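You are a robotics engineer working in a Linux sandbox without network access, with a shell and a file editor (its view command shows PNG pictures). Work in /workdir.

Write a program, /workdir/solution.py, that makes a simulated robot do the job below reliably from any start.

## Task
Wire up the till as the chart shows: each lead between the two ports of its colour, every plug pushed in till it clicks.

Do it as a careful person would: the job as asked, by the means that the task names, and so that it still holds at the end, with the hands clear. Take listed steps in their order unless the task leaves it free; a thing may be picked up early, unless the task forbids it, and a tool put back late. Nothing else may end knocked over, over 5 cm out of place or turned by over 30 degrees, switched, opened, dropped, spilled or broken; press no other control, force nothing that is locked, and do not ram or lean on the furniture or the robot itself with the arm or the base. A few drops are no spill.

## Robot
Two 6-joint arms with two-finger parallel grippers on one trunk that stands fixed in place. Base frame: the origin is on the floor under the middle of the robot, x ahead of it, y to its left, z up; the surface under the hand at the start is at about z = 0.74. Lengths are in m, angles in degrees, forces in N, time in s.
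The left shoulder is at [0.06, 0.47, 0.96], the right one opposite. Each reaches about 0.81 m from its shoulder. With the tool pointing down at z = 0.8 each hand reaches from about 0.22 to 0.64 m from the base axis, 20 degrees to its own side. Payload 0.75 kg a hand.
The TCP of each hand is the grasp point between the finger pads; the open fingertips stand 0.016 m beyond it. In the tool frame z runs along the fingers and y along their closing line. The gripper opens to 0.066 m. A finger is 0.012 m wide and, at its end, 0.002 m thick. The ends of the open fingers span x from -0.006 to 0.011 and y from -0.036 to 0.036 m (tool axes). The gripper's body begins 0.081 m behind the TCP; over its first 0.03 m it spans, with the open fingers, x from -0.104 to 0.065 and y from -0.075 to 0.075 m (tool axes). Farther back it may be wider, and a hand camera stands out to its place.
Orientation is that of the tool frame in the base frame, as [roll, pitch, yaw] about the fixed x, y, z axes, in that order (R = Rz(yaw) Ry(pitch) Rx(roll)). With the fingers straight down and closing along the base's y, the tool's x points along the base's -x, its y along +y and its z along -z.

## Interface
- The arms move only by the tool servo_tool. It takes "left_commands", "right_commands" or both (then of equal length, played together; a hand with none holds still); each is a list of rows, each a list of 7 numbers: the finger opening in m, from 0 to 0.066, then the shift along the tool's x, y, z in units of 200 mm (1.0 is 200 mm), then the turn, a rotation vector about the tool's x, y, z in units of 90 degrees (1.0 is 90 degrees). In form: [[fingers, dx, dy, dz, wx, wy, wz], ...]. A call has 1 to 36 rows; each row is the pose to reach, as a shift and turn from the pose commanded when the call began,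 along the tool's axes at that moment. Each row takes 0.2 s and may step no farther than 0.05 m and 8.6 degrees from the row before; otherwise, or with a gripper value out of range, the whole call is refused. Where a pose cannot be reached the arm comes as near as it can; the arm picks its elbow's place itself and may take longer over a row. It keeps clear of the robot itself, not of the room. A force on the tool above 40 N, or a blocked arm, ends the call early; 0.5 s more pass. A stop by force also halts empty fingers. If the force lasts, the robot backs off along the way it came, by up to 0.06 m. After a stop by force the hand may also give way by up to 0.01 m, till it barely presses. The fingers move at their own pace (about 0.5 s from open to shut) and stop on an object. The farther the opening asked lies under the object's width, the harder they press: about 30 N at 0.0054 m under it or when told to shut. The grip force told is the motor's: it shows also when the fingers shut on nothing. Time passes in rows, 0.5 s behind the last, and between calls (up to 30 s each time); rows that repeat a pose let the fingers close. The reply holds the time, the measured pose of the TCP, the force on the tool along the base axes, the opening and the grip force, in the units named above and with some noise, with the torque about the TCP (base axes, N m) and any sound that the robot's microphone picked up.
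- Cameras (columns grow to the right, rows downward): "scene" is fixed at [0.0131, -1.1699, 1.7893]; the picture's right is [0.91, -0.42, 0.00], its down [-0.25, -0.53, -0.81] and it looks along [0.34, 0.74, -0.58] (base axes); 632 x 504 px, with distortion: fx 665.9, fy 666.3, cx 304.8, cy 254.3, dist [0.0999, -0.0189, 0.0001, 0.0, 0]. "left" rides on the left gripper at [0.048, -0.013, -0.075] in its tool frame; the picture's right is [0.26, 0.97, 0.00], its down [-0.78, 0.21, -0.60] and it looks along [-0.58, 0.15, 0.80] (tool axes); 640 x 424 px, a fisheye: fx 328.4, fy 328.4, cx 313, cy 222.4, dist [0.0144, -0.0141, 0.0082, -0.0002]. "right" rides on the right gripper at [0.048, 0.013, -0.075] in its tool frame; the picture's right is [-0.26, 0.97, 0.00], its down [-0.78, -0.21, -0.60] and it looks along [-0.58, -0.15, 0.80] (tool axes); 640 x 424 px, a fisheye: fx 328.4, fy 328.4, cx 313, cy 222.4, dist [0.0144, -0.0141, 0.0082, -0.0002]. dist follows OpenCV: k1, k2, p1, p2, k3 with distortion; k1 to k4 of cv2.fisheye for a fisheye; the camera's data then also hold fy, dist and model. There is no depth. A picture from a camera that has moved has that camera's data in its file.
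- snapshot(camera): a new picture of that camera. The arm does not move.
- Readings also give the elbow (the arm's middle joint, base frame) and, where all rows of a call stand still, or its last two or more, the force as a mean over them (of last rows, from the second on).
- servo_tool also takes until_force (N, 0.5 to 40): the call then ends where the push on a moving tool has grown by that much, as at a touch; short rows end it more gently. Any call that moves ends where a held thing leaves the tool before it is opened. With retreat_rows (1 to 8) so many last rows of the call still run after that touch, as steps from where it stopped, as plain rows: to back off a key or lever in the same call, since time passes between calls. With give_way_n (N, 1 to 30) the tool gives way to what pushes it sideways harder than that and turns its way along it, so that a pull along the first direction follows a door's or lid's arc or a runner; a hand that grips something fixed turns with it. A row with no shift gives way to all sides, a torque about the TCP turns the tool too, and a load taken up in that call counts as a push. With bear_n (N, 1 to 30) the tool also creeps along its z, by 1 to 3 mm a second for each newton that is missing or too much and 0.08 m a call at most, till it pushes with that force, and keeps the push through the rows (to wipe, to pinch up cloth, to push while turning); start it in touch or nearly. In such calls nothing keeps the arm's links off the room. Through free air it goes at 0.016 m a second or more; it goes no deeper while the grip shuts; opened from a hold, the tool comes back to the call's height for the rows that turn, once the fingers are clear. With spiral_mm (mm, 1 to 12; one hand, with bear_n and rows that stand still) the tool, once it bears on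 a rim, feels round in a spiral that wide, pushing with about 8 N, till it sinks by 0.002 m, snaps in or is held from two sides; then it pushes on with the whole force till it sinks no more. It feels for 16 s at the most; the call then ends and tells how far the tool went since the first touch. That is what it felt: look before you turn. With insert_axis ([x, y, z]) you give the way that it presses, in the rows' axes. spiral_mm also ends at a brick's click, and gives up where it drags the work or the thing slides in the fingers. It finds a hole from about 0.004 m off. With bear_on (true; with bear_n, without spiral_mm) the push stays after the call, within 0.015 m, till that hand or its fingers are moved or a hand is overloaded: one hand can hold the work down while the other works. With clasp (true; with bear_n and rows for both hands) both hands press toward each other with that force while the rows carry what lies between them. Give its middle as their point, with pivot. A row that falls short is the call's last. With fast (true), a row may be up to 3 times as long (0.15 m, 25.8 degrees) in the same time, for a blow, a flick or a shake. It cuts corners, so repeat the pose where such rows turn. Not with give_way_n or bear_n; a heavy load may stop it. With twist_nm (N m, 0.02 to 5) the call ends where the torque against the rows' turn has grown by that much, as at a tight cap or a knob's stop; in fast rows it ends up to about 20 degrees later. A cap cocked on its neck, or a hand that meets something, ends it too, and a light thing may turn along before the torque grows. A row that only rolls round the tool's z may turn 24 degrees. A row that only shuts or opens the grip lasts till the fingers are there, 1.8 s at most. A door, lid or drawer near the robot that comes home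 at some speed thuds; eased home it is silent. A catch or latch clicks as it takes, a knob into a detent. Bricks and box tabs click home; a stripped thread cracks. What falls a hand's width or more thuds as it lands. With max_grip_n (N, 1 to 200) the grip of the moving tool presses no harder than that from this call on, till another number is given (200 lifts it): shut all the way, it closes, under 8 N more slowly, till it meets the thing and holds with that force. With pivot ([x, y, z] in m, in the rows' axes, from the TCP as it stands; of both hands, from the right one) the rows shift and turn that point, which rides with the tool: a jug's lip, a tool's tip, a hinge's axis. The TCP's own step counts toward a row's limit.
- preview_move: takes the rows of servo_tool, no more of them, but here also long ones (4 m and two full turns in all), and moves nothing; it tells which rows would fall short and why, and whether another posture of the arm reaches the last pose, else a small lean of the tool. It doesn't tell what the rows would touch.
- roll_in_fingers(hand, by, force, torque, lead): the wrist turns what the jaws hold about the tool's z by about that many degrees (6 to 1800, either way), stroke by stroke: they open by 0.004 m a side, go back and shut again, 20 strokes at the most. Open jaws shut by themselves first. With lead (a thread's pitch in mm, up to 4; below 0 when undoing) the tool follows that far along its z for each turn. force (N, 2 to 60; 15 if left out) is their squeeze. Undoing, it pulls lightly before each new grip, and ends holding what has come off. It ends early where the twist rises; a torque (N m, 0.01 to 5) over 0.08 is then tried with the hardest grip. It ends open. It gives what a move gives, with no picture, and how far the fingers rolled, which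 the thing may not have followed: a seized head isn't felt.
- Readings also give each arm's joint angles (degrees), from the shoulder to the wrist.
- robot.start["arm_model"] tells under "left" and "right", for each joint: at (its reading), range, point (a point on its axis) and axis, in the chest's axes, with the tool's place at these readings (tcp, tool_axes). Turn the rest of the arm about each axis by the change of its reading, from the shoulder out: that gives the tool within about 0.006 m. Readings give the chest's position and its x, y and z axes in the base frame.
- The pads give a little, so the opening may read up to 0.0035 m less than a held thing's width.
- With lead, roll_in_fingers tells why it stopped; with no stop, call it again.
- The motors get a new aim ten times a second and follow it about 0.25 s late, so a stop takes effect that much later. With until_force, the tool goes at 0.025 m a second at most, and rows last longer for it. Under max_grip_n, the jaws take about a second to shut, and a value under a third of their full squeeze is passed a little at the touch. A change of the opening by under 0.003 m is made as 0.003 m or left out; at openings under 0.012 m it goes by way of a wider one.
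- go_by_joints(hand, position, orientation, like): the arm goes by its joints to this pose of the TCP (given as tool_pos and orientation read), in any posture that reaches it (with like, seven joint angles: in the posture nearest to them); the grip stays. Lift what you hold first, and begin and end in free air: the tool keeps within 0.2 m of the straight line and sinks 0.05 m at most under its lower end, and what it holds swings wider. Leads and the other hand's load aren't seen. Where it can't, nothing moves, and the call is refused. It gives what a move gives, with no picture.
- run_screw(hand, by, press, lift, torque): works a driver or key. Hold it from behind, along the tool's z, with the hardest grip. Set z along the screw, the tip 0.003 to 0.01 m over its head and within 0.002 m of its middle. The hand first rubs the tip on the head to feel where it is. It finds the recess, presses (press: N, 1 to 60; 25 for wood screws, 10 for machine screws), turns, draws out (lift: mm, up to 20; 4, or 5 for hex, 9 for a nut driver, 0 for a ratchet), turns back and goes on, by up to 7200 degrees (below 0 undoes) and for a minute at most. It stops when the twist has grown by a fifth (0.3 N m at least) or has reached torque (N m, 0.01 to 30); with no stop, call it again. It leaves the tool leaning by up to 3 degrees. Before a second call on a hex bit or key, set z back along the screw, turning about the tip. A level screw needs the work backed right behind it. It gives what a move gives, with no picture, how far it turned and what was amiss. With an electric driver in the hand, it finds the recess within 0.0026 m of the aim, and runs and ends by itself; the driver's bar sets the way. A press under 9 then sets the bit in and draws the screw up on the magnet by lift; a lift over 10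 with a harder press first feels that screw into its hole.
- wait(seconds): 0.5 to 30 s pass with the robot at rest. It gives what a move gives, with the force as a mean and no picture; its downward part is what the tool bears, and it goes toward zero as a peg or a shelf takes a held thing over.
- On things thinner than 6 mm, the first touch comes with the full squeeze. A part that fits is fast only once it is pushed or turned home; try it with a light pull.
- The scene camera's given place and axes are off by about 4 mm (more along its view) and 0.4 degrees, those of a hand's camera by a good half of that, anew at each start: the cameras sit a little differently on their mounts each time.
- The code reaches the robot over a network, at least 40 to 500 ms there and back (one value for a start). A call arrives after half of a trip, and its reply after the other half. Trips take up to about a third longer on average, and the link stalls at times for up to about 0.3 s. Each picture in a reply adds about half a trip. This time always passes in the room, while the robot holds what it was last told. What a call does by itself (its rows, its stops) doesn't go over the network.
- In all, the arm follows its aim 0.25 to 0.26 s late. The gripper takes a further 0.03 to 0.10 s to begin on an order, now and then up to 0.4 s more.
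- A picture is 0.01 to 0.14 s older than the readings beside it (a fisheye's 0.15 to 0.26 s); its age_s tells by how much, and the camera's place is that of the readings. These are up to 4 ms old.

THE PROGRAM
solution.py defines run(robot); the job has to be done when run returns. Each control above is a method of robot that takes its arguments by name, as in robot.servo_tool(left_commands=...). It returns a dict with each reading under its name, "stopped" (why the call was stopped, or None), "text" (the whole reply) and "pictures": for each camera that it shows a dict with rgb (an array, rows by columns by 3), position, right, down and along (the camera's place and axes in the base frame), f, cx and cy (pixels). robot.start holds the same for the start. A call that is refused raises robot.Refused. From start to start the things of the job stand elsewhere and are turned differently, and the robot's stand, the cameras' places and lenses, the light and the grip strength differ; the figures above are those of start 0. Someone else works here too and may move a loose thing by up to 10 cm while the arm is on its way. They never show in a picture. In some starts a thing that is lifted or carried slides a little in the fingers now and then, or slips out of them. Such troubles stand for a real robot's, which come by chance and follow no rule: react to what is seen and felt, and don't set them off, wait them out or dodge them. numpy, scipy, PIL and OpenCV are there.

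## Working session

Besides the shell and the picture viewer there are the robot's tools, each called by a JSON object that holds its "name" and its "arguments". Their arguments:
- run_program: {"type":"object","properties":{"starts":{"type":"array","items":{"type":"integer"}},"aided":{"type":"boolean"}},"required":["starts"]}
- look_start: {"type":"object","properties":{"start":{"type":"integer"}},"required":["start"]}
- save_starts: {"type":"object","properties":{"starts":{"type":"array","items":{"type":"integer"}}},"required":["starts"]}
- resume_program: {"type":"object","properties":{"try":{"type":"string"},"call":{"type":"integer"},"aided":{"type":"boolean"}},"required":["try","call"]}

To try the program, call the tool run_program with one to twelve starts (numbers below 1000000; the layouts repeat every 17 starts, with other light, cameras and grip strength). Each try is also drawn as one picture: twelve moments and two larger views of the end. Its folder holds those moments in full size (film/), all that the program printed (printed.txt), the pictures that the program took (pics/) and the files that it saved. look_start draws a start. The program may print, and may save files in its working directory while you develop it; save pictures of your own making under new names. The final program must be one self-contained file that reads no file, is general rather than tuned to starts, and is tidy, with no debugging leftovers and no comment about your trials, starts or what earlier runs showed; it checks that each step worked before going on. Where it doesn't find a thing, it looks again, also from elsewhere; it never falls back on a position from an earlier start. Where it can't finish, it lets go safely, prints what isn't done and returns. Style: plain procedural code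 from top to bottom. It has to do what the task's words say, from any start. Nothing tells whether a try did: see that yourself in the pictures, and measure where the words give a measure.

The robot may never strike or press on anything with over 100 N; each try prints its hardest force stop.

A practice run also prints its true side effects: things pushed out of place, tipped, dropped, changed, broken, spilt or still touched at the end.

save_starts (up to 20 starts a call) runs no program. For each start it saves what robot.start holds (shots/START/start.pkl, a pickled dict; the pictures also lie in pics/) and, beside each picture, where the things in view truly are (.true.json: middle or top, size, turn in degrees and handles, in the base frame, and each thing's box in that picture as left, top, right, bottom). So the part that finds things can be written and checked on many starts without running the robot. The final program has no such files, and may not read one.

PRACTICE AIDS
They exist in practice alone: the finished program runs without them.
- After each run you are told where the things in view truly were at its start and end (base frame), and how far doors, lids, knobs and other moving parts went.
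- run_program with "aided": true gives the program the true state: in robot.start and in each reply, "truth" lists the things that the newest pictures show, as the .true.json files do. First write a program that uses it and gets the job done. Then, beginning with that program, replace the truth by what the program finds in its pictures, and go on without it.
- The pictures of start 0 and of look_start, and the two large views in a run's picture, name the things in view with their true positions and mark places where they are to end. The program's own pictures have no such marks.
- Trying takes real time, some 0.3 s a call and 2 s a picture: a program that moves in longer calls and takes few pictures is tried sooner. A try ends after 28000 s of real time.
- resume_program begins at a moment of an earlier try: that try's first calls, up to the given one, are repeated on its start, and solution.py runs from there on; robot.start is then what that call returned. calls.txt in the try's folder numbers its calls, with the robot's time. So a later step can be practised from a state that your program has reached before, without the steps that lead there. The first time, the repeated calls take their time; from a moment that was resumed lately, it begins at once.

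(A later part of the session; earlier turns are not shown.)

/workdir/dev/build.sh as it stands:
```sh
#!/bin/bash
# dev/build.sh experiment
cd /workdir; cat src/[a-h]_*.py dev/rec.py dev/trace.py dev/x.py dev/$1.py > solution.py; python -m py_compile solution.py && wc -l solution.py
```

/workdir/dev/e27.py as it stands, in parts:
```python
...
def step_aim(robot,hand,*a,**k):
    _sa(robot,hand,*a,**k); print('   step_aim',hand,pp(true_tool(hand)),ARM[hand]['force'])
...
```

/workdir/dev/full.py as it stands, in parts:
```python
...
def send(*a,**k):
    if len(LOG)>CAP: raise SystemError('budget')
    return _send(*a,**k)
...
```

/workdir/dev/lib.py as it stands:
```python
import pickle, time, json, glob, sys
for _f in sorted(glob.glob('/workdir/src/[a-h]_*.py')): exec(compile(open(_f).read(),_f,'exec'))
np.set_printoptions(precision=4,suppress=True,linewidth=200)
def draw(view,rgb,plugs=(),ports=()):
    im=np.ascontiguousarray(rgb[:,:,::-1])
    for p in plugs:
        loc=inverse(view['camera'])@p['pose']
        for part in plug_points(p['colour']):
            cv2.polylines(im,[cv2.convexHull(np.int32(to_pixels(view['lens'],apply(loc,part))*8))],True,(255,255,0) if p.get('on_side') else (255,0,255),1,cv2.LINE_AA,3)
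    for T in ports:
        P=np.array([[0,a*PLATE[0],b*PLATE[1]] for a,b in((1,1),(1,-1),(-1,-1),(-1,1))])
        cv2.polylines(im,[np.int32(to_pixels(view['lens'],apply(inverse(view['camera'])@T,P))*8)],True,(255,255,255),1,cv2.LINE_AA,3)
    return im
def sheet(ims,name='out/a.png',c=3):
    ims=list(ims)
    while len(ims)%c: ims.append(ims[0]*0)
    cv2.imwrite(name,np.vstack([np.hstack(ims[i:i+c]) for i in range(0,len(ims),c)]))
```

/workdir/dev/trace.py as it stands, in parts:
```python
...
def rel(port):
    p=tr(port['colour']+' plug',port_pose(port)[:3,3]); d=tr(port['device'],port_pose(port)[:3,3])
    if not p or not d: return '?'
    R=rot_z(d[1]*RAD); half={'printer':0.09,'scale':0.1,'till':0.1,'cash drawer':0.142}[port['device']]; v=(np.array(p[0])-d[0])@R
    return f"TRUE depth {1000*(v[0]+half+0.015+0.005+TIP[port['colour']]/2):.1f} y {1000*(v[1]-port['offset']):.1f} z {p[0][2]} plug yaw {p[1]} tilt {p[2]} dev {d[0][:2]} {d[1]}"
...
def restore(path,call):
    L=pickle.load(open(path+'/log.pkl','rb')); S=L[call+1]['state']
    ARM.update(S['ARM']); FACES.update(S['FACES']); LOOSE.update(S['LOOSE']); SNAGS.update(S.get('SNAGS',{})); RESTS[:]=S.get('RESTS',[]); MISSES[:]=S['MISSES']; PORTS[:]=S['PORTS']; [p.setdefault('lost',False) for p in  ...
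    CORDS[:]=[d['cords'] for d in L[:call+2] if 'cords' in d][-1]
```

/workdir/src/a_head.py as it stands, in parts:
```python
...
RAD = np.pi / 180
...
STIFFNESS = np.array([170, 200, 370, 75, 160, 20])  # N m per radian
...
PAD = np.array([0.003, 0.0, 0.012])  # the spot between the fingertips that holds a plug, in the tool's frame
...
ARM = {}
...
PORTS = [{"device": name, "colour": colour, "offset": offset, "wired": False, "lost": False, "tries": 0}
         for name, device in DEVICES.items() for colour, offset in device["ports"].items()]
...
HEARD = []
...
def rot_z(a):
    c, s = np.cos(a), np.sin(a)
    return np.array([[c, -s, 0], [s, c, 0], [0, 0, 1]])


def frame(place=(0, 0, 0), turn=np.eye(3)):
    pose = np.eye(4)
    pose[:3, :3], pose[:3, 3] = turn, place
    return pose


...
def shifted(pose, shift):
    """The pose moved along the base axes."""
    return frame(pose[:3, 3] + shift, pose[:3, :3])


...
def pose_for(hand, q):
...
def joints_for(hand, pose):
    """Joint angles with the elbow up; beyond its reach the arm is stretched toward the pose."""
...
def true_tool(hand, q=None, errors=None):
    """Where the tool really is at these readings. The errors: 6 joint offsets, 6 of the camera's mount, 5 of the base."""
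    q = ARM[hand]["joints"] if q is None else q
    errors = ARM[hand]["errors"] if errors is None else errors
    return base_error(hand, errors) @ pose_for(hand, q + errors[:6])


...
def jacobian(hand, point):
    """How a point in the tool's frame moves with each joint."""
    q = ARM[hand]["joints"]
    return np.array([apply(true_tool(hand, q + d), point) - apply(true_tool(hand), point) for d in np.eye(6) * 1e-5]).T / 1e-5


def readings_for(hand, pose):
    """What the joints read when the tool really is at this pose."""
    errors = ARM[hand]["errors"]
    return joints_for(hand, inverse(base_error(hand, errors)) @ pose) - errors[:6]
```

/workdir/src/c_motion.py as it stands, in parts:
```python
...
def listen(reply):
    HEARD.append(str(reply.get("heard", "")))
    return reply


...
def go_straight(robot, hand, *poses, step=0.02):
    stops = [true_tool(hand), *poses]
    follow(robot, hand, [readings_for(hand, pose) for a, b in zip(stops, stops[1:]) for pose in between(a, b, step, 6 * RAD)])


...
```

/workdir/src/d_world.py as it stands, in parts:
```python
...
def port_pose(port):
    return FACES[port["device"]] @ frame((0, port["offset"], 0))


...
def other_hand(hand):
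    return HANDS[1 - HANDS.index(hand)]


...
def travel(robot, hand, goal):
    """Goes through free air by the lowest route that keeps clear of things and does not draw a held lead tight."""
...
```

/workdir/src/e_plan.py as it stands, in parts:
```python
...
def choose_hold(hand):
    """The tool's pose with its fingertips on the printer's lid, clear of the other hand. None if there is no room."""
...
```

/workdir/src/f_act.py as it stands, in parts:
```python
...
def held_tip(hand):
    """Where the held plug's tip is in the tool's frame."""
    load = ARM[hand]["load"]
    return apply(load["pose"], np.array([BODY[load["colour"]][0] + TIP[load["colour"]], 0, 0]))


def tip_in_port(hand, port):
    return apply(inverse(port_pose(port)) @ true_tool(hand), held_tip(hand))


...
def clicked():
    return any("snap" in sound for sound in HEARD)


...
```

```bash
cd /workdir; cat dev/rec.py dev/trace.py dev/x.py dev/full.py dev/e27.py; cat dev/ed.py; cat dev/s.sh; ls dev runs | head -150
```

```text
# ---- development only
import pickle, time, copy, traceback
np.set_printoptions(precision=4,suppress=True,linewidth=200)
LOG=[]
class Rec:
    def __init__(s,robot):
        s.r=robot; s.start=robot.start; s.Refused=robot.Refused; s.n=0
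        LOG.append(s.keep('start',{},robot.start))
    def keep(s,name,kw,r):
        d=dict(r); d['pictures']={c:dict(p) for c,p in r.get('pictures',{}).items()}; d['call']=name; d['kw']=kw; d['arm']=copy.deepcopy(ARM); return d
    def __getattr__(s,name):
        def f(**kw):
            r=getattr(s.r,name)(**kw); s.n+=1; LOG.append(s.keep(name,kw,r)); return r
        return f
def dump(): pickle.dump(LOG,open('log.pkl','wb'))
def extra(r): return [l for l in r['text'].split('\n') if l.split(':')[0] not in r or 'reach' in l or 'heard' in l or 'went' in l or 'stopped' in l]
def show(tag,r,h,ref=None):
    T=true_tool(h); a=ARM[h]
    e='' if ref is None else (frame_twist(inverse(ref)@T)*[1e3,1e3,1e3,1/RAD,1/RAD,1/RAD]).round(1)
    print(f'[{len(LOG)-1}]',tag,h,'t',r['time_s'],(T[:3,3]*1000).round(1),e,'dq',((a['joints']-joints_for(h,a['aim']))/RAD).round(2),'F',r.get(h+'_mean force',r[h+'_ft_force']),'w',r[h+'_gripper_width'],r[h+'_gripper_force'],r['stopped'],extra(r))
def pp(T): return f"{(T[:3,3]*1000).round(1)} {Rotation.from_matrix(T[:3,:3]).as_euler('xyz',degrees=True).round(1)}"
def run(robot):
    try: main(Rec(robot))
    except Exception: traceback.print_exc(file=__import__('sys').stdout)
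    dump()
# ---- development only: tracing
def state(): return copy.deepcopy(dict(ARM=ARM,FACES=FACES,PORTS=PORTS,LOOSE=LOOSE,MISSES=MISSES,SNAGS=SNAGS,RESTS=RESTS))
_keep=Rec.keep
def _keep2(s,name,kw,r):
    d=_keep(s,name,kw,r); d.pop('arm'); d['state']=state()
    for p in d['pictures'].values():
        if 'rgb' in p: p['png']=cv2.imencode('.png',np.ascontiguousarray(p.pop('rgb')))[1]
    if name=='snapshot': d['cords']=np.uint8(CORDS)
    if r.get('stopped') or 'reach' in r.get('text','') or r.get('heard'): print(f'   [{len(LOG)}] !! stopped={r.get("stopped")} heard={r.get("heard")}',[l for l in r['text'].split('\n') if 'reach' in l or 'measured one' in l][:2])
    return d
Rec.keep=_keep2
def gs(g): return None if g is None else f"{g['hand']} t{g['tilt']} l{g['lean']} {'REV ' if g['reverse'] else ''}a{g['along']*1000:.0f} s{g['spare']*1000:.0f} -> {g['port'] and g['port']['device']} {g['cost']:.1f}"
def ps(p): return f"{p['colour']}{' SIDE' if p['on_side'] else ''} {pp(p['pose'])}"
def hs(hand):
    l=ARM[hand]['load']
    return None if not l else f"{(l['pose'][:3,3]*1000).round(1)} tilt {np.degrees(np.arctan2(l['pose'][2,0],-l['pose'][0,0])):.1f} side {l['on_side']} firm {l['firm']} w {ARM[hand]['width']}"
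def now(): return [d['time_s'] for d in LOG if 'time_s' in d][-1]
def truth(key):
    for d in LOG[::-1]:
        if d['pictures']: return [(t['centre'],t.get('yaw'),t.get('tilt')) for t in d.get('truth',[]) if key in t['name']]
def trace(name,before=None,after=None):
    f=globals()[name]
    def g(*a,**k):
        if before: print(f'[{len(LOG)-1}] t={now()} {name}',before(*a,**k))
        r=f(*a,**k)
        if after: print(f'[{len(LOG)-1}]    {name} ->',after(r,*a,**k))
        return r
    globals()[name]=g
def errs(): return ' | '.join(f"{h} {(e[:6]/RAD).round(1)} {(e[6:9]*1000).round(1)} {(e[9:12]/RAD).round(2)} {(e[12:15]*1000).round(1)} {(e[15:]/RAD).round(2)}" for h in HANDS for e in [ARM[h]['errors']])
trace('survey',None,lambda r,*a: errs()+'\n'+'\n'.join(f'      {n} {pp(f)}' for n,f in FACES.items())+'\n'+'\n'.join('      '+ps(p) for v in LOOSE.values() for p in v))
trace('search',lambda r,c:c)
trace('pick',lambda r,p,g:ps(p)+' '+gs(g),lambda x,r,p,g:hs(g['hand']))
trace('find_again',lambda r,p:p['device']+pp(port_pose(p)),lambda x,r,p:pp(port_pose(p)))
trace('sight',None,lambda x,r,h,p,s:f"{ps(x)} rim {x['rim']:.3f} {truth(p['colour']+' plug') or ''}")
trace('grasp_pose') if 0 else None
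trace('check_load',None,lambda x,v:f"{x} {hs(v['hand'])}")
trace('check_port',None,lambda x,v,p:f"{x} {pp(port_pose(p))} tip {(tip_in_port(v['hand'],p)*1000).round(1) if ARM[v['hand']]['load'] else ''}")
trace('lay_down',lambda r,h:hs(h),lambda x,r,h:[ps(p) for v in LOOSE.values() for p in v])
trace('plug_in',lambda r,h,p:f"{h} {p['device']} {p['colour']} room {port_room(h,p,ARM[h]['load']['pose']):.0f}",lambda x,r,h,p:p['wired'])
_touch=touch; _press=press; _creep=creep; FREE=[0]
def tr(key,near):
    T=[t for d in LOG[::-1] if d['pictures'] for t in d.get('truth',[]) if key in t['name']][:2 if 'plug' in key else 1]
    if not T: return None
    t=min(T,key=lambda t:np.linalg.norm(t['centre']-near)); return t['centre'],t['yaw']+90,t['tilt'],t['foot_top_z']
def rel(port):
    p=tr(port['colour']+' plug',port_pose(port)[:3,3]); d=tr(port['device'],port_pose(port)[:3,3])
    if not p or not d: return '?'
    R=rot_z(d[1]*RAD); half={'printer':0.09,'scale':0.1,'till':0.1,'cash drawer':0.142}[port['device']]; v=(np.array(p[0])-d[0])@R
    return f"TRUE depth {1000*(v[0]+half+0.015+0.005+TIP[port['colour']]/2):.1f} y {1000*(v[1]-port['offset']):.1f} z {p[0][2]} plug yaw {p[1]} tilt {p[2]} dev {d[0][:2]} {d[1]}"
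def spy(f,name,robot,hand,port,*a):
    global send
    rec=[]; ax=port_pose(port)[:3,:3]; old=send; F0=[]; lead0=joints_for(hand,ARM[hand]['aim'])-ARM[hand]['joints']
    def n(*b,**k):
        old(*b,**k); t=tip_in_port(hand,port); arm=ARM[hand]
        if name=='TOUCH':
            if t[0]<-0.003 or not F0: F0.append(arm['force']); FREE[0]=np.median(F0[-4:],axis=0)
            rec[:]=['%.1f,%.1f,%.1f'%tuple(t*1000)+'(%.1f)'%((FREE[0]-arm['force'])@ax[:,0])]
        else:
            F=np.linalg.solve(jacobian(hand,held_tip(hand))[:,:3].T,(STIFFNESS*(joints_for(hand,arm['aim'])-arm['joints']-lead0))[:3])@ax
            rec.append('%.1f(%.0f)'%(t[0]*1000,t[2]*1000)); rec_last[:]=[(t*1000).round(1),((FREE[0]-arm['force'])@ax).round(0),round(np.linalg.norm(arm['force']))]
    rec_last=[]; send=n; r=None
    try: r=f(robot,hand,port,*a)
    finally: send=old; print(f'[{len(LOG)-1}]    {name}',port['device'],port['colour'],hand,' '.join(rec).replace('-0,','0,'),*rec_last,'=>',clicked())
    return r
_note=note_port
def note_port(port,pose):
    if gap(port_pose(port),pose)>0.006: print(f'[{len(LOG)-1}]    MOVED',port['device'],port['colour'],pp(port_pose(port)),'->',pp(pose))
    _note(port,pose)
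def touch(robot,hand,port,off): return spy(_touch,'TOUCH',robot,hand,port,off)
def press(robot,hand,port,*a):
    r=spy(_press,'PRESS',robot,hand,port,*a)
    if 'truth' in LOG[0]:
        listen(robot.snapshot(camera=hand)); print('         ',rel(port))
    return r
def restore(path,call):
    L=pickle.load(open(path+'/log.pkl','rb')); S=L[call+1]['state']
    ARM.update(S['ARM']); FACES.update(S['FACES']); LOOSE.update(S['LOOSE']); SNAGS.update(S.get('SNAGS',{})); RESTS[:]=S.get('RESTS',[]); MISSES[:]=S['MISSES']; PORTS[:]=S['PORTS']; [p.setdefault('lost',False) for p in PORTS]
    CORDS[:]=[d['cords'] for d in L[:call+2] if 'cords' in d][-1]

_send=send
def send(*a,**k):
    if len(LOG)>CAP: raise SystemError('budget')
    return _send(*a,**k)
CAP=900
trace('tug',lambda r,c:c,lambda x,r,c:[ps(p) for p in LOOSE[c]])
trace('inspect',None,lambda x,r:[p['wired'] for p in PORTS])
def main(robot): job(robot)
trace('caught_cord',None,lambda x,*a:x)
trace('find_snags',None,lambda x,*a:{c:s for c,s in SNAGS.items() if s})
def pop():
    L=open('/workdir/dev/queue.txt').read().strip().split('\n'); open('/workdir/dev/queue.txt','w').write('\n'.join(L[1:])+'\n'); print('VARIANT',L[0]); return eval('dict('+L[0]+')')
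trace('choose_hold',None,lambda x,h:x is not None and pp(x))
_sa=step_aim
def step_aim(robot,hand,*a,**k):
    _sa(robot,hand,*a,**k); print('   step_aim',hand,pp(true_tool(hand)),ARM[hand]['force'])
def main(robot):
    V=pop(); restore('/workdir/runs/'+V.get('run','045_start16'),V.get('call',442)); hand=V.get('hand','left'); port=[p for p in PORTS if (p['device'],p['colour'])==V.get('port',('printer','blue'))][0]; a=ARM[hand]
    HEARD.clear(); FREE[0]=a['force']; press_home(robot,hand,port); ease_off(robot,hand)
    if clicked(): port['wired']=True; let_go(robot,hand,a['width']+0.011)
    listen(robot.snapshot(camera=hand)); print(rel(port))
import re
def sub(path, old, new):
    path='/workdir/src/'+path; s=open(path).read(); assert s.count(old)==1,(path,old,s.count(old)); open(path,'w').write(s.replace(old,new))
def cut(path, name, new):
    path='/workdir/src/'+path; s=open(path).read(); m=re.search(r'^def '+name+r'\(.*?(?=^def |^# ----|\Z)',s,re.S|re.M); assert m,name
    open(path,'w').write(s[:m.start()]+(new.strip('\n')+'\n\n\n' if new else '')+s[m.end():])
#!/bin/bash
# short story of a run
cd /workdir; d=$(ls -d runs/${1}* | tail -1); echo $d; grep -E "t=[0-9.]+ (pick|tug|search|find_again|plug_in)|Trying|!! stopped=stopped|reach|MOVED|PRESS|pop|Not done|Giving|lay_down ->|snags" $d/printed.txt | sed -E 's/ +/ /g; s/t=[0-9.]+ //; s/Trying again: /  X /; s/\[ /[/g' | awk -v a=${2:-0} -v b=${3:-9999} '{ if (match($0,/\[[0-9]+\]/)) n=substr($0,RSTART+1,RLENGTH-2)+0; if (n>=a && n<=b) print }' | cut -c1-${4:-150}
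dev:
an.py
base.py
base2.py
build.sh
cam.py
col.py
e1.py
e10.py
e11.py
e12.py
e13.py
e14.py
e15.py
e16.py
e17.py
e18.py
e19.py
e2.py
e20.py
e21.py
e22.py
e23.py
e24.py
e25.py
e26.py
e27.py
e3.py
e4.py
e5.py
e6.py
e7.py
e8.py
e9.py
ed.py
err0.py
full.py
geo.py
kin.py
lib.py
mont.py
p.sh
queue.txt
rec.py
s.sh
sheet.py
src_v1
t1.py
t10.py
t11.py
t12.py
t13.py
t14.py
t15.py
t16.py
t17.py
t18.py
t19.py
t2.py
t20.py
t21.py
t22.py
t23.py
t24.py
t25.py
t26.py
t27.py
t28.py
t29.py
t3.py
t30.py
t31.py
t32.py
t33.py
t34.py
t35.py
t36.py
t37.py
t38.py
t39.py
t4.py
t40.py
t41.py
t42.py
t43.py
t44.py
t45.py
t46.py
t47.py
t48.py
t49.py
t5.py
t50.py
t51.py
t52.py
t53.py
t54.py
t55.py
t56.py
t6.py
t7.py
t8.py
t9.py
trace.py
v.py
vis.py
x.py
x_k.py
x_old.py
zoom.py

runs:
002_start0
003_start0
004_start0
004_start7
005_start0
006_start0
007_start0
008_start0
009_start0
010_start0
011_start0
012_start0
013_start0
014_start0
015_start0
016_start0
017_start0
018_start0
019_start0
020_start0
021_start0
022_start0
023_start0
024_start0
025_start1
025_start3
025_start6
026_start0
027_start0
028_start0
029_start0
030_start0
031_start0
032_start0
033_start0
033_start1
033_start3
033_start6
```

```bash
cd /workdir; cat dev/x.py | head -30; for r in 057 058; do cat runs/${r}*/printed.txt | cut -c1-420 | head -30; done; cat dev/e26.py; cat dev/an.py
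```

```text
VARIANT run='045_start13',call=440,hand='right'
[7]    PRESS printer blue right 2.1(-0) 4.5(-1) 6.0(-1) 8.3(-1) 10.7(-2) 13.3(-1) 15.8(-1) [15.8 -1.  -1.3] [ -9. -18.  -1.] 7 => False
          TRUE depth 4.5 y 1.0 z 0.783 plug yaw -1.0 tilt 95 dev [0.641, 0.039] 0.0
[8]    choose_hold -> [608.7  90.8 877.3] [-140.    0. -160.]
   step_aim left [610.4  90.2 880.9] [-138.8   -0.2 -159.9] [10.19 -2.06 27.34]
[29]    PRESS printer blue right 17.2(-2) 18.8(-1) 20.0(-0) 21.4(0) 23.6(0) 23.7(-1) 24.1(-2) 24.2(-2) 24.1(-3) 24.0(-3) 23.9(-3) 24.1(-3) 24.2(-3) 24.2(-3) 24.6(-3) 25.2(-3) 26.5(-2) 27.6(-2) [27.6 -3.7 -2. ] [15.  4.  3.] 38 => False
          TRUE depth 1.8 y 1.9 z 0.783 plug yaw 0.0 tilt 95 dev [0.644, 0.039] 2.0
TRUE depth 1.8 y 1.9 z 0.783 plug yaw 0.0 tilt 94 dev [0.644, 0.039] 2.0
VARIANT call=442
[8]    PRESS printer blue left 4.9(-1) 7.6(-0) 10.0(-0) 11.8(-0) 13.5(-0) 14.6(-0) 15.8(-1) 17.5(-0) [17.5 -1.6 -0.5] [-10.  19.  -2.] 7 => False
          TRUE depth 5.6 y 0.7 z 0.785 plug yaw 6.0 tilt 90 dev [0.632, 0.143] 8.0
[9]    choose_hold -> False
[25]    PRESS printer blue left 18.4(-2) 19.4(-2) 20.9(-2) 22.5(-1) 24.1(-2) 25.4(-2) 26.5(-2) 27.8(-1) 29.4(-1) 30.6(-1) 32.2(-2) 33.8(-1) 35.9(-1) 37.3(-1) 38.7(-1) 39.8(-1) [39.8 -0.8 -1.3] [-5. 12. -1.] 11 => False
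          TRUE depth 5.4 y 0.5 z 0.784 plug yaw 6.0 tilt 94 dev [0.64, 0.146] 9.0
TRUE depth 5.4 y 0.5 z 0.784 plug yaw 6.0 tilt 94 dev [0.64, 0.146] 9.0
def pop():
    L=open('/workdir/dev/queue.txt').read().strip().split('\n'); open('/workdir/dev/queue.txt','w').write('\n'.join(L[1:])+'\n'); print('VARIANT',L[0]); return eval('dict('+L[0]+')')
def main(robot):
    V=pop(); restore('/workdir/runs/'+V.get('run','045_start16'),V.get('call',442)); hand=V.get('hand','left'); port=[p for p in PORTS if (p['device'],p['colour'])==V.get('port',('printer','blue'))][0]; a=ARM[hand]
    HEARD.clear(); axes=port_pose(port)[:3,:3]; inward=axes[:,0]
    def row(tag):
        listen(robot.snapshot(camera=hand)); r=rel(port).split()
        print(tag,*(tip_in_port(hand,port)*1000).round(1),'| d',r[2],'yaw',r[9],'tilt',r[11],r[13][3:-1],r[15])
    first=tip_in_port(hand,port); depth=first[0]; moved=0; push=0; lat=0
    for k,target in enumerate(V['push']):
        more=target-push; push=target
        off=(tip_in_port(hand,port)-[0,*V.get('aim',(0,0))])[1:]; back=-np.array(V.get('fb',(0,0)))*(off-np.clip(off,-0.0005,0.0005))
        dl=V.get('lat',0)*(k==2); z=tip_in_port(hand,port)[2]; back[1]-=V.get('kp',0)*(z-(zl if k else z))+V.get('ki',0)*z; zl=z
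        step = readings_for(hand, shifted(true_tool(hand), axes@[moved,*back])) - a["joints"]
        aim = pose_for(hand, joints_for(hand, a["aim"]) + step + (axes@[more,dl,V.get('up',0)*(k==0)]) @ jacobian(hand, held_tip(hand)) / STIFFNESS)
        A=V.get('amp',5.5)*RAD; pat=V.get('pat',[0.4,1,-0.4,-1]*8); b=V.get('bias',0)*RAD
        J=inward@jacobian(hand,held_tip(hand))/STIFFNESS; q=joints_for(hand,aim); kind=V.get('kind','j6')
        if kind=='j6': rows=[pose_for(hand,q+V.get('mod',0)*x*J)@frame(turn=rot_z(A*x+b)) for x in pat]
        elif kind=='tw':
            W=frame((0,0,-a['tool'])); rows=[aim@W@twist_frame(np.r_[0,0,0,A*x*unit(held_tip(hand)+[0,0,a['tool']]+[V.get('dx',0),0,0])])@inverse(W) for x in pat]
        else:
            P=inverse(true_tool(hand))@frame(apply(true_tool(hand),held_tip(hand)),axes)@frame((-0.003,0,0)); R={'yaw':rot_z,'pitch':rot_y,'roll':rot_x}[kind]
            rows=[aim@P@frame(turn=R(A*x))@inverse(P) for x in pat]
        send(robot,hand,rows+[aim]*2)
        moved = max(0, tip_in_port(hand, port)[0] - depth); depth+=moved
        if k%V.get('every',2)==V.get('every',2)-1 or clicked(): row(f'P{push}')
        if clicked(): print('CLICK'); break
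        if depth>0.035: break
exec(open('dev/lib.py').read())
def jac(hand,q):
    T=pose_for(hand,q); J=np.zeros((6,6))
    for j in range(6):
        U=pose_for(hand,q+np.eye(6)[j]*1e-5)
        J[:3,j]=(U[:3,3]-T[:3,3])/1e-5; J[3:,j]=Rotation.from_matrix(U[:3,:3]@T[:3,:3].T).as_rotvec()/1e-5
    return J
def table(L):
    ARM.update(L[1]['state']['ARM']); R=[]
    cmd={h:read_pose(L[0],h) for h in HANDS}; last={h:joints_for(h,cmd[h]) for h in HANDS}
    for i,d in enumerate(L):
        if d['call']!='servo_tool': continue
        for h in HANDS:
            if h+'_commands' not in d['kw']: continue
            row=np.array(d['kw'][h+'_commands'][-1]); T=read_pose(d,h); q=joints_for(h,T)
            mine=d['state']['ARM'][h]['aim']@twist_frame(np.r_[row[1:4]*0.2,row[4:]*np.pi/2])
            cmd[h]=T if 'measured one' in d['text'] else cmd[h]@twist_frame(np.r_[row[1:4]*0.2,row[4:]*np.pi/2])
            W=np.r_[d.get(h+'_mean force',d[h+'_ft_force']),d[h+'_ft_torque']]
            R.append(dict(i=i,h=h,q=q,mv=q-last[h],dq=joints_for(h,mine)-q,dq2=joints_for(h,cmd[h])-q,tau=-jac(h,q).T@W,W=W,n=len(d['kw'][h+'_commands']),T=T)); last[h]=q
    return R
def jw(hand,q):
    f=lambda q: backed(pose_for(hand,q),ARM[hand]['tool'])[:3,3]
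    return np.array([(f(q+np.eye(6)[j]*1e-5)-f(q))/1e-5 for j in range(3)]).T
def load(run): return pickle.load(open(glob.glob(f'runs/{run}*/log.pkl')[0],'rb'))
def setstate(S):
    ARM.update(S['ARM']); FACES.clear(); FACES.update(S['FACES']); LOOSE.update(S['LOOSE']); SNAGS.update(S.get('SNAGS',{})); RESTS[:]=S.get('RESTS',[]); MISSES[:]=S['MISSES']; PORTS[:]=S['PORTS']; [p.setdefault('lost',False) for p in PORTS]
def getview(L,i):
    setstate(L[i]['state']); (h,p),=L[i]['pictures'].items(); p=dict(p); p['rgb']=cv2.imdecode(p['png'],1); return make_view(h,p),p['rgb']
def overlay(v,rgb,c,plugs=(),ports=(),box=(60,300,150,470),k=2,edges=True):
    im=cv2.resize(np.ascontiguousarray(np.uint8(np.clip(255*(rgb[box[0]:box[1],box[2]:box[3],::-1]/255.)**0.7,0,255))),None,fx=k,fy=k,interpolation=cv2.INTER_CUBIC)
    def px(P): return np.int32(((to_pixels(v['lens'],P)-[box[2],box[0]]+0.5)*k-0.5)*8)
    C=inverse(v['camera'])
    if edges:
        for p in px(v['edges'][c][0]): cv2.circle(im,tuple(int(x) for x in p),4,(255,255,255),-1,cv2.LINE_AA,3)
    for T in plugs:
        for part in plug_points(c): cv2.polylines(im,[cv2.convexHull(px(apply(C@T,part)))],True,(255,0,255),1,cv2.LINE_AA,3)
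    for T in ports:
        for a,b in (PLATE[:2],HOLE[c][:2]):
            cv2.polylines(im,[px(apply(C@T,np.array([[0,a*s,b*t] for s,t in((1,1),(1,-1),(-1,-1),(-1,1))])))],True,(0,255,255),1,cv2.LINE_AA,3)
    return im
def pp(T): return f"{(T[:3,3]*1000).round(1)} {Rotation.from_matrix(T[:3,:3]).as_euler('xyz',degrees=True).round(1)}"
def gs(g): return None if g is None else f"{g['hand']} t{g['tilt']} l{g['lean']} {'REV ' if g['reverse'] else ''}a{g['along']*1000:.0f} s{g['spare']*1000:.0f} -> {g['port'] and g['port']['device']} {g['cost']:.1f}"
def ps(p): return f"{p['colour']}{' SIDE' if p['on_side'] else ''} {pp(p['pose'])}"
def at(L,i):
    setstate(L[i]['state']); CORDS[:]=[d['cords'] for d in L[:i+3] if 'cords' in d][-1]
```

```bash
cd /workdir; for d in runs/044* runs/045*; do echo == $d; grep -A1 -E "PRESS printer" $d/printed.txt | grep -v "^--" | cut -c1-330; done
```

```text
== runs/044_start10
[175]    PRESS printer red right 1.6(3.0) 5.3(5.0) 8.9(5.0) 10.4(5.0) [10.4 -3.1 -1. ] [ 1. -4. -0.] 19 => True
          TRUE depth 10.0 y 1.2 z 0.785 plug yaw -2.0 tilt 90 dev [0.605, -0.072] -1.0
[261]    PRESS printer blue right 5.1(3.0) 9.2(5.0) [ 9.2 -0.3 -1. ] [ 1. -5.  1.] 13 => True
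          TRUE depth 8.3 y 1.1 z 0.786 plug yaw -2.0 tilt 89 dev [0.605, -0.072] -1.0
[316]    PRESS printer yellow left 3.5(3.0) 6.7(5.0) 9.2(5.0) 12.1(5.0) [12.1  0.8 -0.5] [ 2.  9. -1.] 13 => True
          TRUE depth 11.7 y -0.6 z 0.784 plug yaw -1.0 tilt 91 dev [0.605, -0.072] -2.0
== runs/044_start14
[93]    PRESS printer yellow left 8.5(3.0) 12.3(5.0) 16.0(5.0) [16.   1.6 -0.1] [ 2.  2. -1.] 13 => True
          TRUE depth 12.5 y 0.0 z 0.785 plug yaw 0.0 tilt 90 dev [0.525, 0.085] 0.0
[220]    PRESS printer blue left 5.0(3.0) 7.2(5.0) 7.9(5.0) 8.7(5.0) 9.2(5.0) 10.1(5.0) 10.8(5.0) 11.7(5.0) 12.8(5.0) 14.2(5.0) 15.8(5.0) [15.8 -0.9 -2.5] [-2. 11. -1.] 8 => True
          TRUE depth 7.6 y 0.9 z 0.784 plug yaw -1.0 tilt 94 dev [0.528, 0.085] 1.0
[316]    PRESS printer red left 4.8(3.0) 6.9(5.0) 9.5(5.0) [ 9.5  0.2 -0.7] [-2.  9.  0.] 7 => True
          TRUE depth 9.0 y 0.9 z 0.784 plug yaw 1.0 tilt 92 dev [0.528, 0.085] 1.0
== runs/044_start2
[133]    PRESS printer yellow left 7.6(3.0) 12.0(5.0) 16.2(5.0) 19.8(5.0) [19.8  2.3 -0.8] [ 0.  2. -2.] 10 => True
          TRUE depth 11.9 y -1.7 z 0.784 plug yaw -4.0 tilt 92 dev [0.514, 0.083] -6.0
== runs/044_start3
[101]    PRESS printer yellow left 7.1(3.0) 9.5(5.0) 10.7(5.0) 13.7(5.0) 15.9(5.0) [15.9  1.9 -0.4] [ 3.  3. -0.] 14 => True
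          TRUE depth 11.6 y -0.8 z 0.784 plug yaw 0.0 tilt 91 dev [0.562, 0.085] -1.0
[215]    PRESS printer red left 7.7(3.0) 11.2(5.0) [11.2  2.  -0.9] [-2.  7.  0.] 9 => True
          TRUE depth 10.0 y 0.2 z 0.785 plug yaw -1.0 tilt 89 dev [0.561, 0.086] -1.0
[342]    PRESS printer blue right 2.9(3.0) 5.5(5.0) 8.3(5.0) 11.4(5.0) 14.4(5.0) [14.4 -0.3 -1. ] [ 4. -6. -2.] 16 => True
          TRUE depth 7.4 y 0.1 z 0.783 plug yaw -1.0 tilt 95 dev [0.562, 0.086] -1.0
== runs/044_start4
[60]    PRESS printer yellow left 8.0(3.0) 10.9(5.0) 13.0(5.0) 15.9(5.0) 18.3(5.0) [18.3  2.7 -1.2] [-5. 12. -3.] 7 => True
          TRUE depth 12.6 y -0.8 z 0.784 plug yaw 0.0 tilt 92 dev [0.626, 0.046] -1.0
[246]    PRESS printer blue right 5.2(3.0) 9.0(5.0) 13.0(5.0) [13.  -0.   1.3] [ -0. -13.   1.] 12 => True
          TRUE depth 8.3 y 1.1 z 0.785 plug yaw -1.0 tilt 90 dev [0.626, 0.045] -1.0
[284]    PRESS printer red left 3.9(3.0) 5.9(5.0) 7.1(5.0) 8.6(5.0) 11.0(5.0) [11.   1.  -2.5] [-9. 17. -1.] 6 => True
          TRUE depth 9.0 y 0.1 z 0.784 plug yaw 1.0 tilt 94 dev [0.626, 0.045] -1.0
== runs/044_start5
[57]    PRESS printer yellow left 6.3(3.0) 8.9(5.0) 10.6(5.0) 12.9(5.0) 16.2(5.0) [16.2  0.8 -1.5] [-4.  8. -1.] 11 => True
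          TRUE depth 11.5 y -0.0 z 0.784 plug yaw 1.0 tilt 92 dev [0.63, 0.04] 0.0
[213]    PRESS printer red left 5.6(3.0) 10.0(5.0) [10.   0.8 -0.8] [-9. 14. -1.] 4 => True
          TRUE depth 9.0 y 0.0 z 0.785 plug yaw 0.0 tilt 91 dev [0.63, 0.041] 0.0
[364]    PRESS printer blue right 5.1(3.0) 7.4(5.0) 10.0(5.0) 12.9(5.0) 16.7(5.0) 19.1(5.0) [19.1 -1.1  0.7] [-0. -7. -0.] 15 => True
          TRUE depth 7.5 y 1.0 z 0.784 plug yaw 0.0 tilt 93 dev [0.631, 0.04] 0.0
== runs/045_start10
[229]    PRESS printer red right 7.1(3.0) 9.6(5.0) 11.7(5.0) [11.7  0.6 -1.6] [-19. -26.  -5.] 14 => True
          TRUE depth 9.9 y -0.5 z 0.785 plug yaw 177.0 tilt 89 dev [0.606, -0.07] -3.0
[440]    PRESS printer blue right 3.2(3.0) 5.4(5.0) 7.4(5.0) 9.4(5.0) [ 9.4 -1.2 -1.3] [-1. -7.  1.] 10 => True
          TRUE depth 8.1 y 1.3 z 0.785 plug yaw -3.0 tilt 90 dev [0.606, -0.071] -2.0
[494]    PRESS printer yellow left 3.1(3.0) 5.4(5.0) 7.8(5.0) 10.2(5.0) [10.2 -0.3  0.7] [ 3.  3. -1.] 17 => True
          TRUE depth 12.7 y 0.4 z 0.785 plug yaw -2.0 tilt 91 dev [0.606, -0.071] -2.0
== runs/045_start11
[195]    PRESS printer yellow left 8.3(3.0) 13.1(5.0) 16.0(5.0) [16.   0.7 -0.1] [ 9. -2. -3.] 23 => True
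          TRUE depth 12.5 y -0.0 z 0.785 plug yaw 0.0 tilt 90 dev [0.63, 0.14] 0.0
[230]    PRESS printer red left 6.8(3.0) 10.5(5.0) [10.5  1.3  0.5] [-1.  3.  3.] 13 => True
          TRUE depth 9.0 y 1.0 z 0.785 plug yaw 0.0 tilt 89 dev [0.63, 0.14] 0.0
[372]    PRESS printer blue left 6.4(3.0) 8.1(5.0) 11.1(5.0) [11.1  0.1 -1.3] [-13.  18.  -4.] 9 => True
          TRUE depth 7.5 y -0.0 z 0.785 plug yaw 0.0 tilt 89 dev [0.63, 0.14] 0.0
== runs/045_start12
[171]    PRESS printer yellow left 4.1(3.0) 7.0(5.0) 10.2(5.0) 13.5(5.0) [13.5  1.4 -0.2] [-6.  9. -3.] 6 => True
          TRUE depth 11.8 y -0.4 z 0.784 plug yaw -2.0 tilt 91 dev [0.616, 0.041] -3.0
[208]    PRESS printer red left 6.5(3.0) 9.0(5.0) 10.9(5.0) [10.9  0.8 -1. ] [-6. 12. -2.] 7 => True
          TRUE depth 7.9 y -0.6 z 0.786 plug yaw -2.0 tilt 87 dev [0.616, 0.041] -3.0
[288]    PRESS printer blue right 4.5(3.0) 7.2(5.0) 10.4(5.0) 13.8(5.0) 16.9(5.0) [16.9 -1.7 -0.2] [ -6. -18.  -1.] 6 => True
          TRUE depth 8.2 y 0.3 z 0.783 plug yaw -2.0 tilt 95 dev [0.618, 0.041] -2.0
== runs/045_start13
[102]    PRESS printer yellow left 5.1(3.0) 8.3(5.0) 10.4(5.0) 11.5(5.0) 14.6(5.0) 17.3(5.0) 20.1(5.0) [20.1  2.  -0.3] [ 6.  2. -1.] 20 => True
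          TRUE depth 11.5 y 1.0 z 0.785 plug yaw 0.0 tilt 91 dev [0.638, 0.038] 0.0
[326]    PRESS printer red left 3.6(3.0) 7.1(5.0) 9.0(5.0) [ 9.   2.  -0.7] [ 3.  4. -1.] 18 => True
          TRUE depth 9.0 y -0.9 z 0.785 plug yaw 1.0 tilt 90 dev [0.638, 0.039] -1.0
[450]    PRESS printer blue right 2.3(3.0) 4.5(5.0) 6.2(5.0) 8.2(5.0) 10.5(5.0) 13.1(5.0) 15.7(5.0) 18.3(5.0) 20.5(5.0) 22.9(5.0) [22.9 -1.5 -3.6] [-2. -9.  1.] 15 => False
          TRUE depth 2.6 y 1.9 z 0.783 plug yaw -2.0 tilt 95 dev [0.644, 0.04] 1.0
[764]    PRESS printer blue right 2.0(3.0) 3.8(5.0) 5.9(5.0) 7.6(5.0) 9.6(5.0) 12.1(5.0) 14.4(5.0) 17.3(5.0) 19.3(5.0) 22.1(5.0) [22.1 -1.7 -1.7] [-14. -26.  -2.] 10 => False
          TRUE depth 4.7 y -0.2 z 0.783 plug yaw 2.0 tilt 95 dev [0.651, 0.04] 2.0
[887]    PRESS printer blue right 3.3(3.0) 5.4(5.0) 6.5(5.0) 7.2(5.0) 8.6(5.0) 10.1(5.0) 12.7(5.0) 15.0(5.0) 18.0(5.0) 20.7(5.0) [20.7 -1.3  0.4] [-10. -19.  -2.] 7 => True
          TRUE depth 7.7 y -0.5 z 0.784 plug yaw 4.0 tilt 93 dev [0.654, 0.041] 3.0
== runs/045_start14
[98]    PRESS printer yellow left 8.2(3.0) 11.8(5.0) 15.3(5.0) [15.3  2.  -0.8] [ 0.  6. -1.] 10 => True
          TRUE depth 12.5 y 0.0 z 0.785 plug yaw 1.0 tilt 90 dev [0.525, 0.085] 0.0
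[263]    PRESS printer blue right 6.1(3.0) 10.0(5.0) 14.6(5.0) [14.6 -1.7 -1.6] [  0. -16.  -2.] 10 => True
          TRUE depth 8.6 y 0.8 z 0.785 plug yaw 0.0 tilt 90 dev [0.528, 0.085] 1.0
[342]    PRESS printer red left 5.4(3.0) 7.7(5.0) 10.3(5.0) [10.3  0.3 -1.1] [-1.  8. -1.] 8 => True
          TRUE depth 9.0 y 0.9 z 0.785 plug yaw 2.0 tilt 90 dev [0.528, 0.085] 1.0
== runs/045_start15
== runs/045_start16
[86]    PRESS printer yellow left 6.4(3.0) 10.0(5.0) 13.4(5.0) 17.1(5.0) 19.1(5.0) 20.6(5.0) 22.5(5.0) 24.0(5.0) 25.3(5.0) 26.6(5.0) 28.1(5.0) [28.1 -1.8  0.1] [-6. 11. -3.] 7 => False
          TRUE depth 9.0 y -0.3 z 0.785 plug yaw 5.0 tilt 91 dev [0.643, 0.139] 3.0
[161]    PRESS printer yellow left 6.9(3.0) 10.3(5.0) 13.3(5.0) 16.5(5.0) [16.5  1.5  0.3] [ 3. -1.  0.] 15 => True
          TRUE depth 12.2 y 0.2 z 0.785 plug yaw 6.0 tilt 91 dev [0.623, 0.14] 6.0
[329]    PRESS printer red left 4.7(3.0) 6.6(5.0) 9.1(5.0) 11.1(5.0) [11.1  0.9 -0.5] [-3. 10. -2.] 8 => True
          TRUE depth 9.5 y -0.8 z 0.785 plug yaw 7.0 tilt 90 dev [0.624, 0.14] 5.0
[454]    PRESS printer blue left 5.2(3.0) 7.8(5.0) 10.0(5.0) 12.5(5.0) 13.9(5.0) 15.3(5.0) 16.7(5.0) 18.4(5.0) 19.7(5.0) 20.6(5.0) 22.8(5.0) 23.9(5.0) [23.9 -3.  -1.3] [-4. 16. -1.] 7 => False
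          TRUE depth 5.4 y 0.5 z 0.785 plug yaw 5.0 tilt 90 dev [0.637, 0.144] 9.0
[487]    PRESS printer blue left 4.3(3.0) 7.3(5.0) 10.0(5.0) 12.6(5.0) 14.3(5.0) 16.5(5.0) 17.6(5.0) 19.8(5.0) 21.2(5.0) 22.8(5.0) 24.2(5.0) [24.2 -1.1 -2.9] [-7. 17. -0.] 6 => False
          TRUE depth 4.1 y 1.9 z 0.784 plug yaw 6.0 tilt 93 dev [0.649, 0.15] 12.0
== runs/045_start2
[100]    PRESS printer blue right 1.9(3.0) 3.5(5.0) 6.5(5.0) 8.8(5.0) 12.0(5.0) 14.8(5.0) 16.7(5.0) [16.7 -4.9 -8.8] [ 4. -1.  4.] 25 => True
          TRUE depth 8.1 y 2.3 z 0.785 plug yaw -6.0 tilt 90 dev [0.516, 0.081] -2.0
[310]    PRESS printer yellow left 7.4(3.0) 9.8(5.0) 12.2(5.0) 14.8(5.0) [14.8  1.2 -0.5] [ 0.  6. -4.] 10 => True
          TRUE depth 12.7 y 0.4 z 0.784 plug yaw -2.0 tilt 91 dev [0.516, 0.082] -2.0
[401]    PRESS printer red left 6.0(3.0) 9.6(5.0) 11.8(5.0) [11.8  0.4 -0.6] [-1.  7. -4.] 10 => True
          TRUE depth 8.9 y -1.6 z 0.785 plug yaw -2.0 tilt 91 dev [0.516, 0.082] -3.0
== runs/045_start7
[114]    PRESS printer yellow left 6.1(3.0) 8.5(5.0) 11.7(5.0) 15.2(5.0) [15.2  1.8 -0.5] [-2.  6. -1.] 8 => True
          TRUE depth 11.5 y 0.0 z 0.784 plug yaw 1.0 tilt 92 dev [0.556, 0.078] 0.0
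[227]    PRESS printer red left 4.8(3.0) 6.4(5.0) 8.5(5.0) 10.7(5.0) [10.7  0.8 -1.1] [-1.  9. -4.] 10 => True
          TRUE depth 10.0 y 1.0 z 0.785 plug yaw 0.0 tilt 89 dev [0.555, 0.078] 0.0
[302]    PRESS printer blue right 3.0(3.0) 5.3(5.0) 7.9(5.0) 10.2(5.0) [10.2  0.1 -2.6] [-13. -39.  -5.] 20 => True
          TRUE depth 7.5 y 1.0 z 0.783 plug yaw -1.0 tilt 95 dev [0.556, 0.078] 0.0
== runs/045_start9
[135]    PRESS printer yellow left 6.3(3.0) 10.0(5.0) 13.8(5.0) 18.0(5.0) [18.   1.1  0. ] [-0.  6. -3.] 10 => True
          TRUE depth 11.6 y -0.8 z 0.784 plug yaw 1.0 tilt 92 dev [0.582, 0.09] -1.0
[251]    PRESS printer blue right 2.5(3.0) 4.4(5.0) 6.5(5.0) 9.6(5.0) 12.8(5.0) 15.6(5.0) [15.6 -0.7  0.7] [ -5. -19.  -2.] 8 => True
          TRUE depth 8.5 y 1.0 z 0.784 plug yaw -1.0 tilt 91 dev [0.582, 0.09] 0.0
[287]    PRESS printer red left 3.3(3.0) 7.3(5.0) [ 7.3  0.5 -0.4] [-3.  8. -1.] 7 => True
          TRUE depth 9.0 y -0.9 z 0.784 plug yaw 1.0 tilt 92 dev [0.582, 0.09] -1.0
```

```bash
cd /workdir; cat > dev/e28.py <<'EOF'
def pop():
    L=open('/workdir/dev/queue.txt').read().strip().split('\n'); open('/workdir/dev/queue.txt','w').write('\n'.join(L[1:])+'\n'); print('VARIANT',L[0]); return eval('dict('+L[0]+')')
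def main(robot):
    V=pop(); restore('/workdir/runs/'+V.get('run','045_start13'),V.get('call',440)); hand=V.get('hand','right'); port=[p for p in PORTS if (p['device'],p['colour'])==V.get('port',('printer','blue'))][0]; a=ARM[hand]
    HEARD.clear(); axes=port_pose(port)[:3,:3]; inward=axes[:,0]; helper=other_hand(hand)
    if V.get('brace',14):
        hold=choose_hold(helper); ARM[helper]["opening"] = 0.004
        travel(robot, helper, shifted(hold, (0, 0, 0.04)))
        go_straight(robot, helper, shifted(hold, (0, 0, -0.004)), step=0.008)
        step_aim(robot, helper, np.array([0, 0, -V.get('brace',14)]) @ jacobian(helper, PAD) / STIFFNESS)
    def row(tag):
        listen(robot.snapshot(camera=hand)); r=rel(port).split()
        print(tag,*(tip_in_port(hand,port)*1000).round(1),'| d',r[2],'yaw',r[9],'tilt',r[11],r[13][3:-1],r[15],'F',a['force'].round(0))
    first=tip_in_port(hand,port); depth=first[0]; moved=0; push=0
    for k,target in enumerate(V['push']):
        more=target-push; push=target
        step = readings_for(hand, shifted(true_tool(hand), axes@[moved,0,0])) - a["joints"]
        aim = pose_for(hand, joints_for(hand, a["aim"]) + step + (axes@[more,0,0]) @ jacobian(hand, held_tip(hand)) / STIFFNESS)
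        A=np.resize(V.get('amp',5.5),30)[k]*RAD; pat=V.get('pat',[0.4,1,-0.4,-1]*8)
        send(robot,hand,[aim@frame(turn=rot_z(A*x)) for x in pat]+[aim]*2)
        moved = max(0, tip_in_port(hand, port)[0] - depth); depth+=moved
        row(f'P{push}')
        if clicked(): print('CLICK'); break
        if depth>0.028 or np.linalg.norm(a['force'])>36: break
EOF
cat > dev/queue.txt <<'EOF'
push=[3,5,8,11,14,16,18,18,18,18],amp=5.5
push=[3,5,8,11,14,17,20,23,26,28],amp=[5.5,5.5]+[0]*28,pat=[0.4,1,-0.4,-1]*4
push=[3,6,10,14,17,20,22,24,24,24],amp=2.5
EOF
dev/build.sh e28
```

```text
1721 solution.py
```

{"name": "resume_program", "arguments": {"try": "045_start13", "call": 440, "aided": true}}

```text
start 13: the program ran to its end; ended at 975 s after 13 calls; force stops 0; side effects: till printer is still touched; till blue lead a is still touched; picture: runs/059_start13/film.png
truly, at the start (base frame, m): yellow lead middle [0.381, 0.166, 0.745]; yellow plug middle [0.427, 0.032, 0.747], turned -150.0 degrees; yellow plug middle [0.478, 0.049, 0.746], turned -147.0 degrees; red lead middle [0.385, 0.061, 0.743]; red plug middle [0.328, -0.08, 0.746], turned 163.0 degrees; red plug middle [0.384, -0.076, 0.746], turned 167.0 degrees; blue lead middle [0.397, -0.316, 0.743]; blue plug middle [0.312, -0.2, 0.746], turned 20.0 degrees; blue plug middle [0.356, -0.177, 0.746], turned 26.0 degrees; green lead middle [0.358, -0.351, 0.744]; green plug middle [0.428, -0.22, 0.747], turned -27.0 degrees; green plug middle [0.456, -0.253, 0.747], turned -41.0 degrees; till computer middle [0.631, -0.183, 0.868], turned -89.0 degrees; receipt printer middle [0.635, 0.039, 0.807], turned -89.0 degrees
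truly, at the end (base frame, m): yellow lead middle [0.439, 0.064, 0.765]; yellow plug middle [0.534, 0.092, 0.785], turned -93.0 degrees; red lead middle [0.447, -0.042, 0.768]; red plug middle [0.515, -0.184, 0.785], turned -92.0 degrees; red plug middle [0.532, 0.04, 0.785], turned -89.0 degrees; blue lead middle [0.407, -0.123, 0.759]; blue plug middle [0.53, -0.009, 0.784], turned -90.0 degrees; blue plug middle [0.514, -0.117, 0.785], turned -85.0 degrees; green lead middle [0.385, -0.275, 0.758]; green plug middle [0.516, -0.254, 0.784], turned -91.0 degrees; green plug middle [0.509, -0.386, 0.784], turned -105.0 degrees; receipt printer middle [0.638, 0.039, 0.807], turned -91.0 degrees; till computer middle [0.631, -0.183, 0.868], turned -89.0 degrees; cash drawer middle [0.661, 0.269, 0.785], turned -93.0 degrees
VARIANT push=[3,5,8,11,14,16,18,18,18,18],amp=5.5
P3 2.6 0.2 -0.4 | d 2.4 yaw 0.0 tilt 92 638 -1.0 F [-5. -2.  2.]
P5 4.1 0.4 -1.0 | d 3.4 yaw 0.0 tilt 92 638 -1.0 F [-9. -6.  2.]
P8 6.3 0.7 -1.4 | d 4.4 yaw -1.0 tilt 93 638 -1.0 F [-1. 11.  4.]
P11 10.4 0.3 -0.0 | d 6.4 yaw 0.0 tilt 95 638 -1.0 F [-5.  5.  2.]
   [12] !! stopped=None heard=snap []
P14 16.0 0.3 3.1 | d 7.4 yaw 0.0 tilt 94 638 -1.0 F [-7.  5.  2.]
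CLICK
```

{"name": "resume_program", "arguments": {"try": "045_start13", "call": 440, "aided": true}}

```text
start 13: the program ran to its end; ended at 974 s after 20 calls; force stops 1, the hardest at 40 N; side effects: till printer is still touched; till blue lead a is still touched; picture: runs/060_start13/film.png
truly, at the start (base frame, m): yellow lead middle [0.381, 0.166, 0.745]; yellow plug middle [0.427, 0.032, 0.747], turned -150.0 degrees; yellow plug middle [0.478, 0.049, 0.746], turned -147.0 degrees; red lead middle [0.385, 0.061, 0.743]; red plug middle [0.328, -0.08, 0.746], turned 163.0 degrees; red plug middle [0.384, -0.076, 0.746], turned 167.0 degrees; blue lead middle [0.397, -0.316, 0.743]; blue plug middle [0.312, -0.2, 0.746], turned 20.0 degrees; blue plug middle [0.356, -0.177, 0.746], turned 26.0 degrees; green lead middle [0.358, -0.351, 0.744]; green plug middle [0.428, -0.22, 0.747], turned -27.0 degrees; green plug middle [0.456, -0.253, 0.747], turned -41.0 degrees; till computer middle [0.631, -0.183, 0.868], turned -89.0 degrees; receipt printer middle [0.635, 0.039, 0.807], turned -89.0 degrees
truly, at the end (base frame, m): yellow lead middle [0.439, 0.059, 0.766]; yellow plug middle [0.538, 0.078, 0.785], turned -85.0 degrees; yellow plug middle [0.5, 0.191, 0.785], turned -90.0 degrees; red lead middle [0.448, -0.047, 0.766]; red plug middle [0.515, -0.184, 0.785], turned -92.0 degrees; red plug middle [0.544, 0.027, 0.785], turned -81.0 degrees; blue lead middle [0.414, -0.125, 0.759]; blue plug middle [0.547, -0.021, 0.784], turned -89.0 degrees; blue plug middle [0.514, -0.117, 0.785], turned -85.0 degrees; green lead middle [0.385, -0.275, 0.758]; green plug middle [0.516, -0.255, 0.784], turned -91.0 degrees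; green plug middle [0.509, -0.386, 0.784], turned -105.0 degrees; receipt printer middle [0.648, 0.04, 0.807], turned -83.0 degrees; till computer middle [0.631, -0.183, 0.868], turned -89.0 degrees; cash drawer middle [0.661, 0.269, 0.785], turned -93.0 degrees
VARIANT push=[3,5,8,11,14,17,20,23,26,28],amp=[5.5,5.5]+[0]*28,pat=[0.4,1,-0.4,-1]*4
P3 1.9 0.3 -0.6 | d 1.4 yaw 0.0 tilt 91 638 -1.0 F [-15. -19.   3.]
P5 4.0 0.4 -1.0 | d 3.4 yaw -1.0 tilt 92 638 -1.0 F [1. 8. 2.]
P8 4.2 0.5 -1.1 | d 3.4 yaw -1.0 tilt 92 638 -1.0 F [-10.  -1.   3.]
P11 4.4 0.5 -1.2 | d 3.4 yaw -1.0 tilt 92 638 -1.0 F [-25. -19.   3.]
P14 4.8 0.3 -1.2 | d 4.4 yaw -1.0 tilt 92 638 -1.0 F [-19.  -5.   4.]
P17 5.4 0.3 -1.3 | d 4.4 yaw -1.0 tilt 92 638 -1.0 F [-17.   1.   3.]
P20 5.4 0.4 -1.2 | d 5.4 yaw -1.0 tilt 92 638 -1.0 F [-27. -12.   3.]
P23 15.6 -7.1 -0.5 | d 5.9 yaw -1.0 tilt 92 643 4.0 F [-24. -13.  -1.]
   [20] !! stopped=stopped in row 3 (right hand): the force on the tool passed its limit at 40 N (the readings are from after the stop); the commanded pose is now the measured one heard=None ['stopped in row 3 (right hand): the force on the tool passed its limit at 40 N (the readings are from after the stop); the commanded pose is now the measured one']
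Traceback (most recent call last):
  File "solution.py", line 1616, in run
    try: main(Rec(robot))
         ~~~~^^^^^^^^^^^^
  File "solution.py", line 1717, in main
    send(robot,hand,[aim@frame(turn=rot_z(A*x)) for x in pat]+[aim]*2)
    ~~~~^^^^^^^^^^^^^^^^^^^^^^^^^^^^^^^^^^^^^^^^^^^^^^^^^^^^^^^^^^^^^^
  File "solution.py", line 645, in send
    raise RuntimeError(f"the {hand} arm was held up")
RuntimeError: the right arm was held up
```

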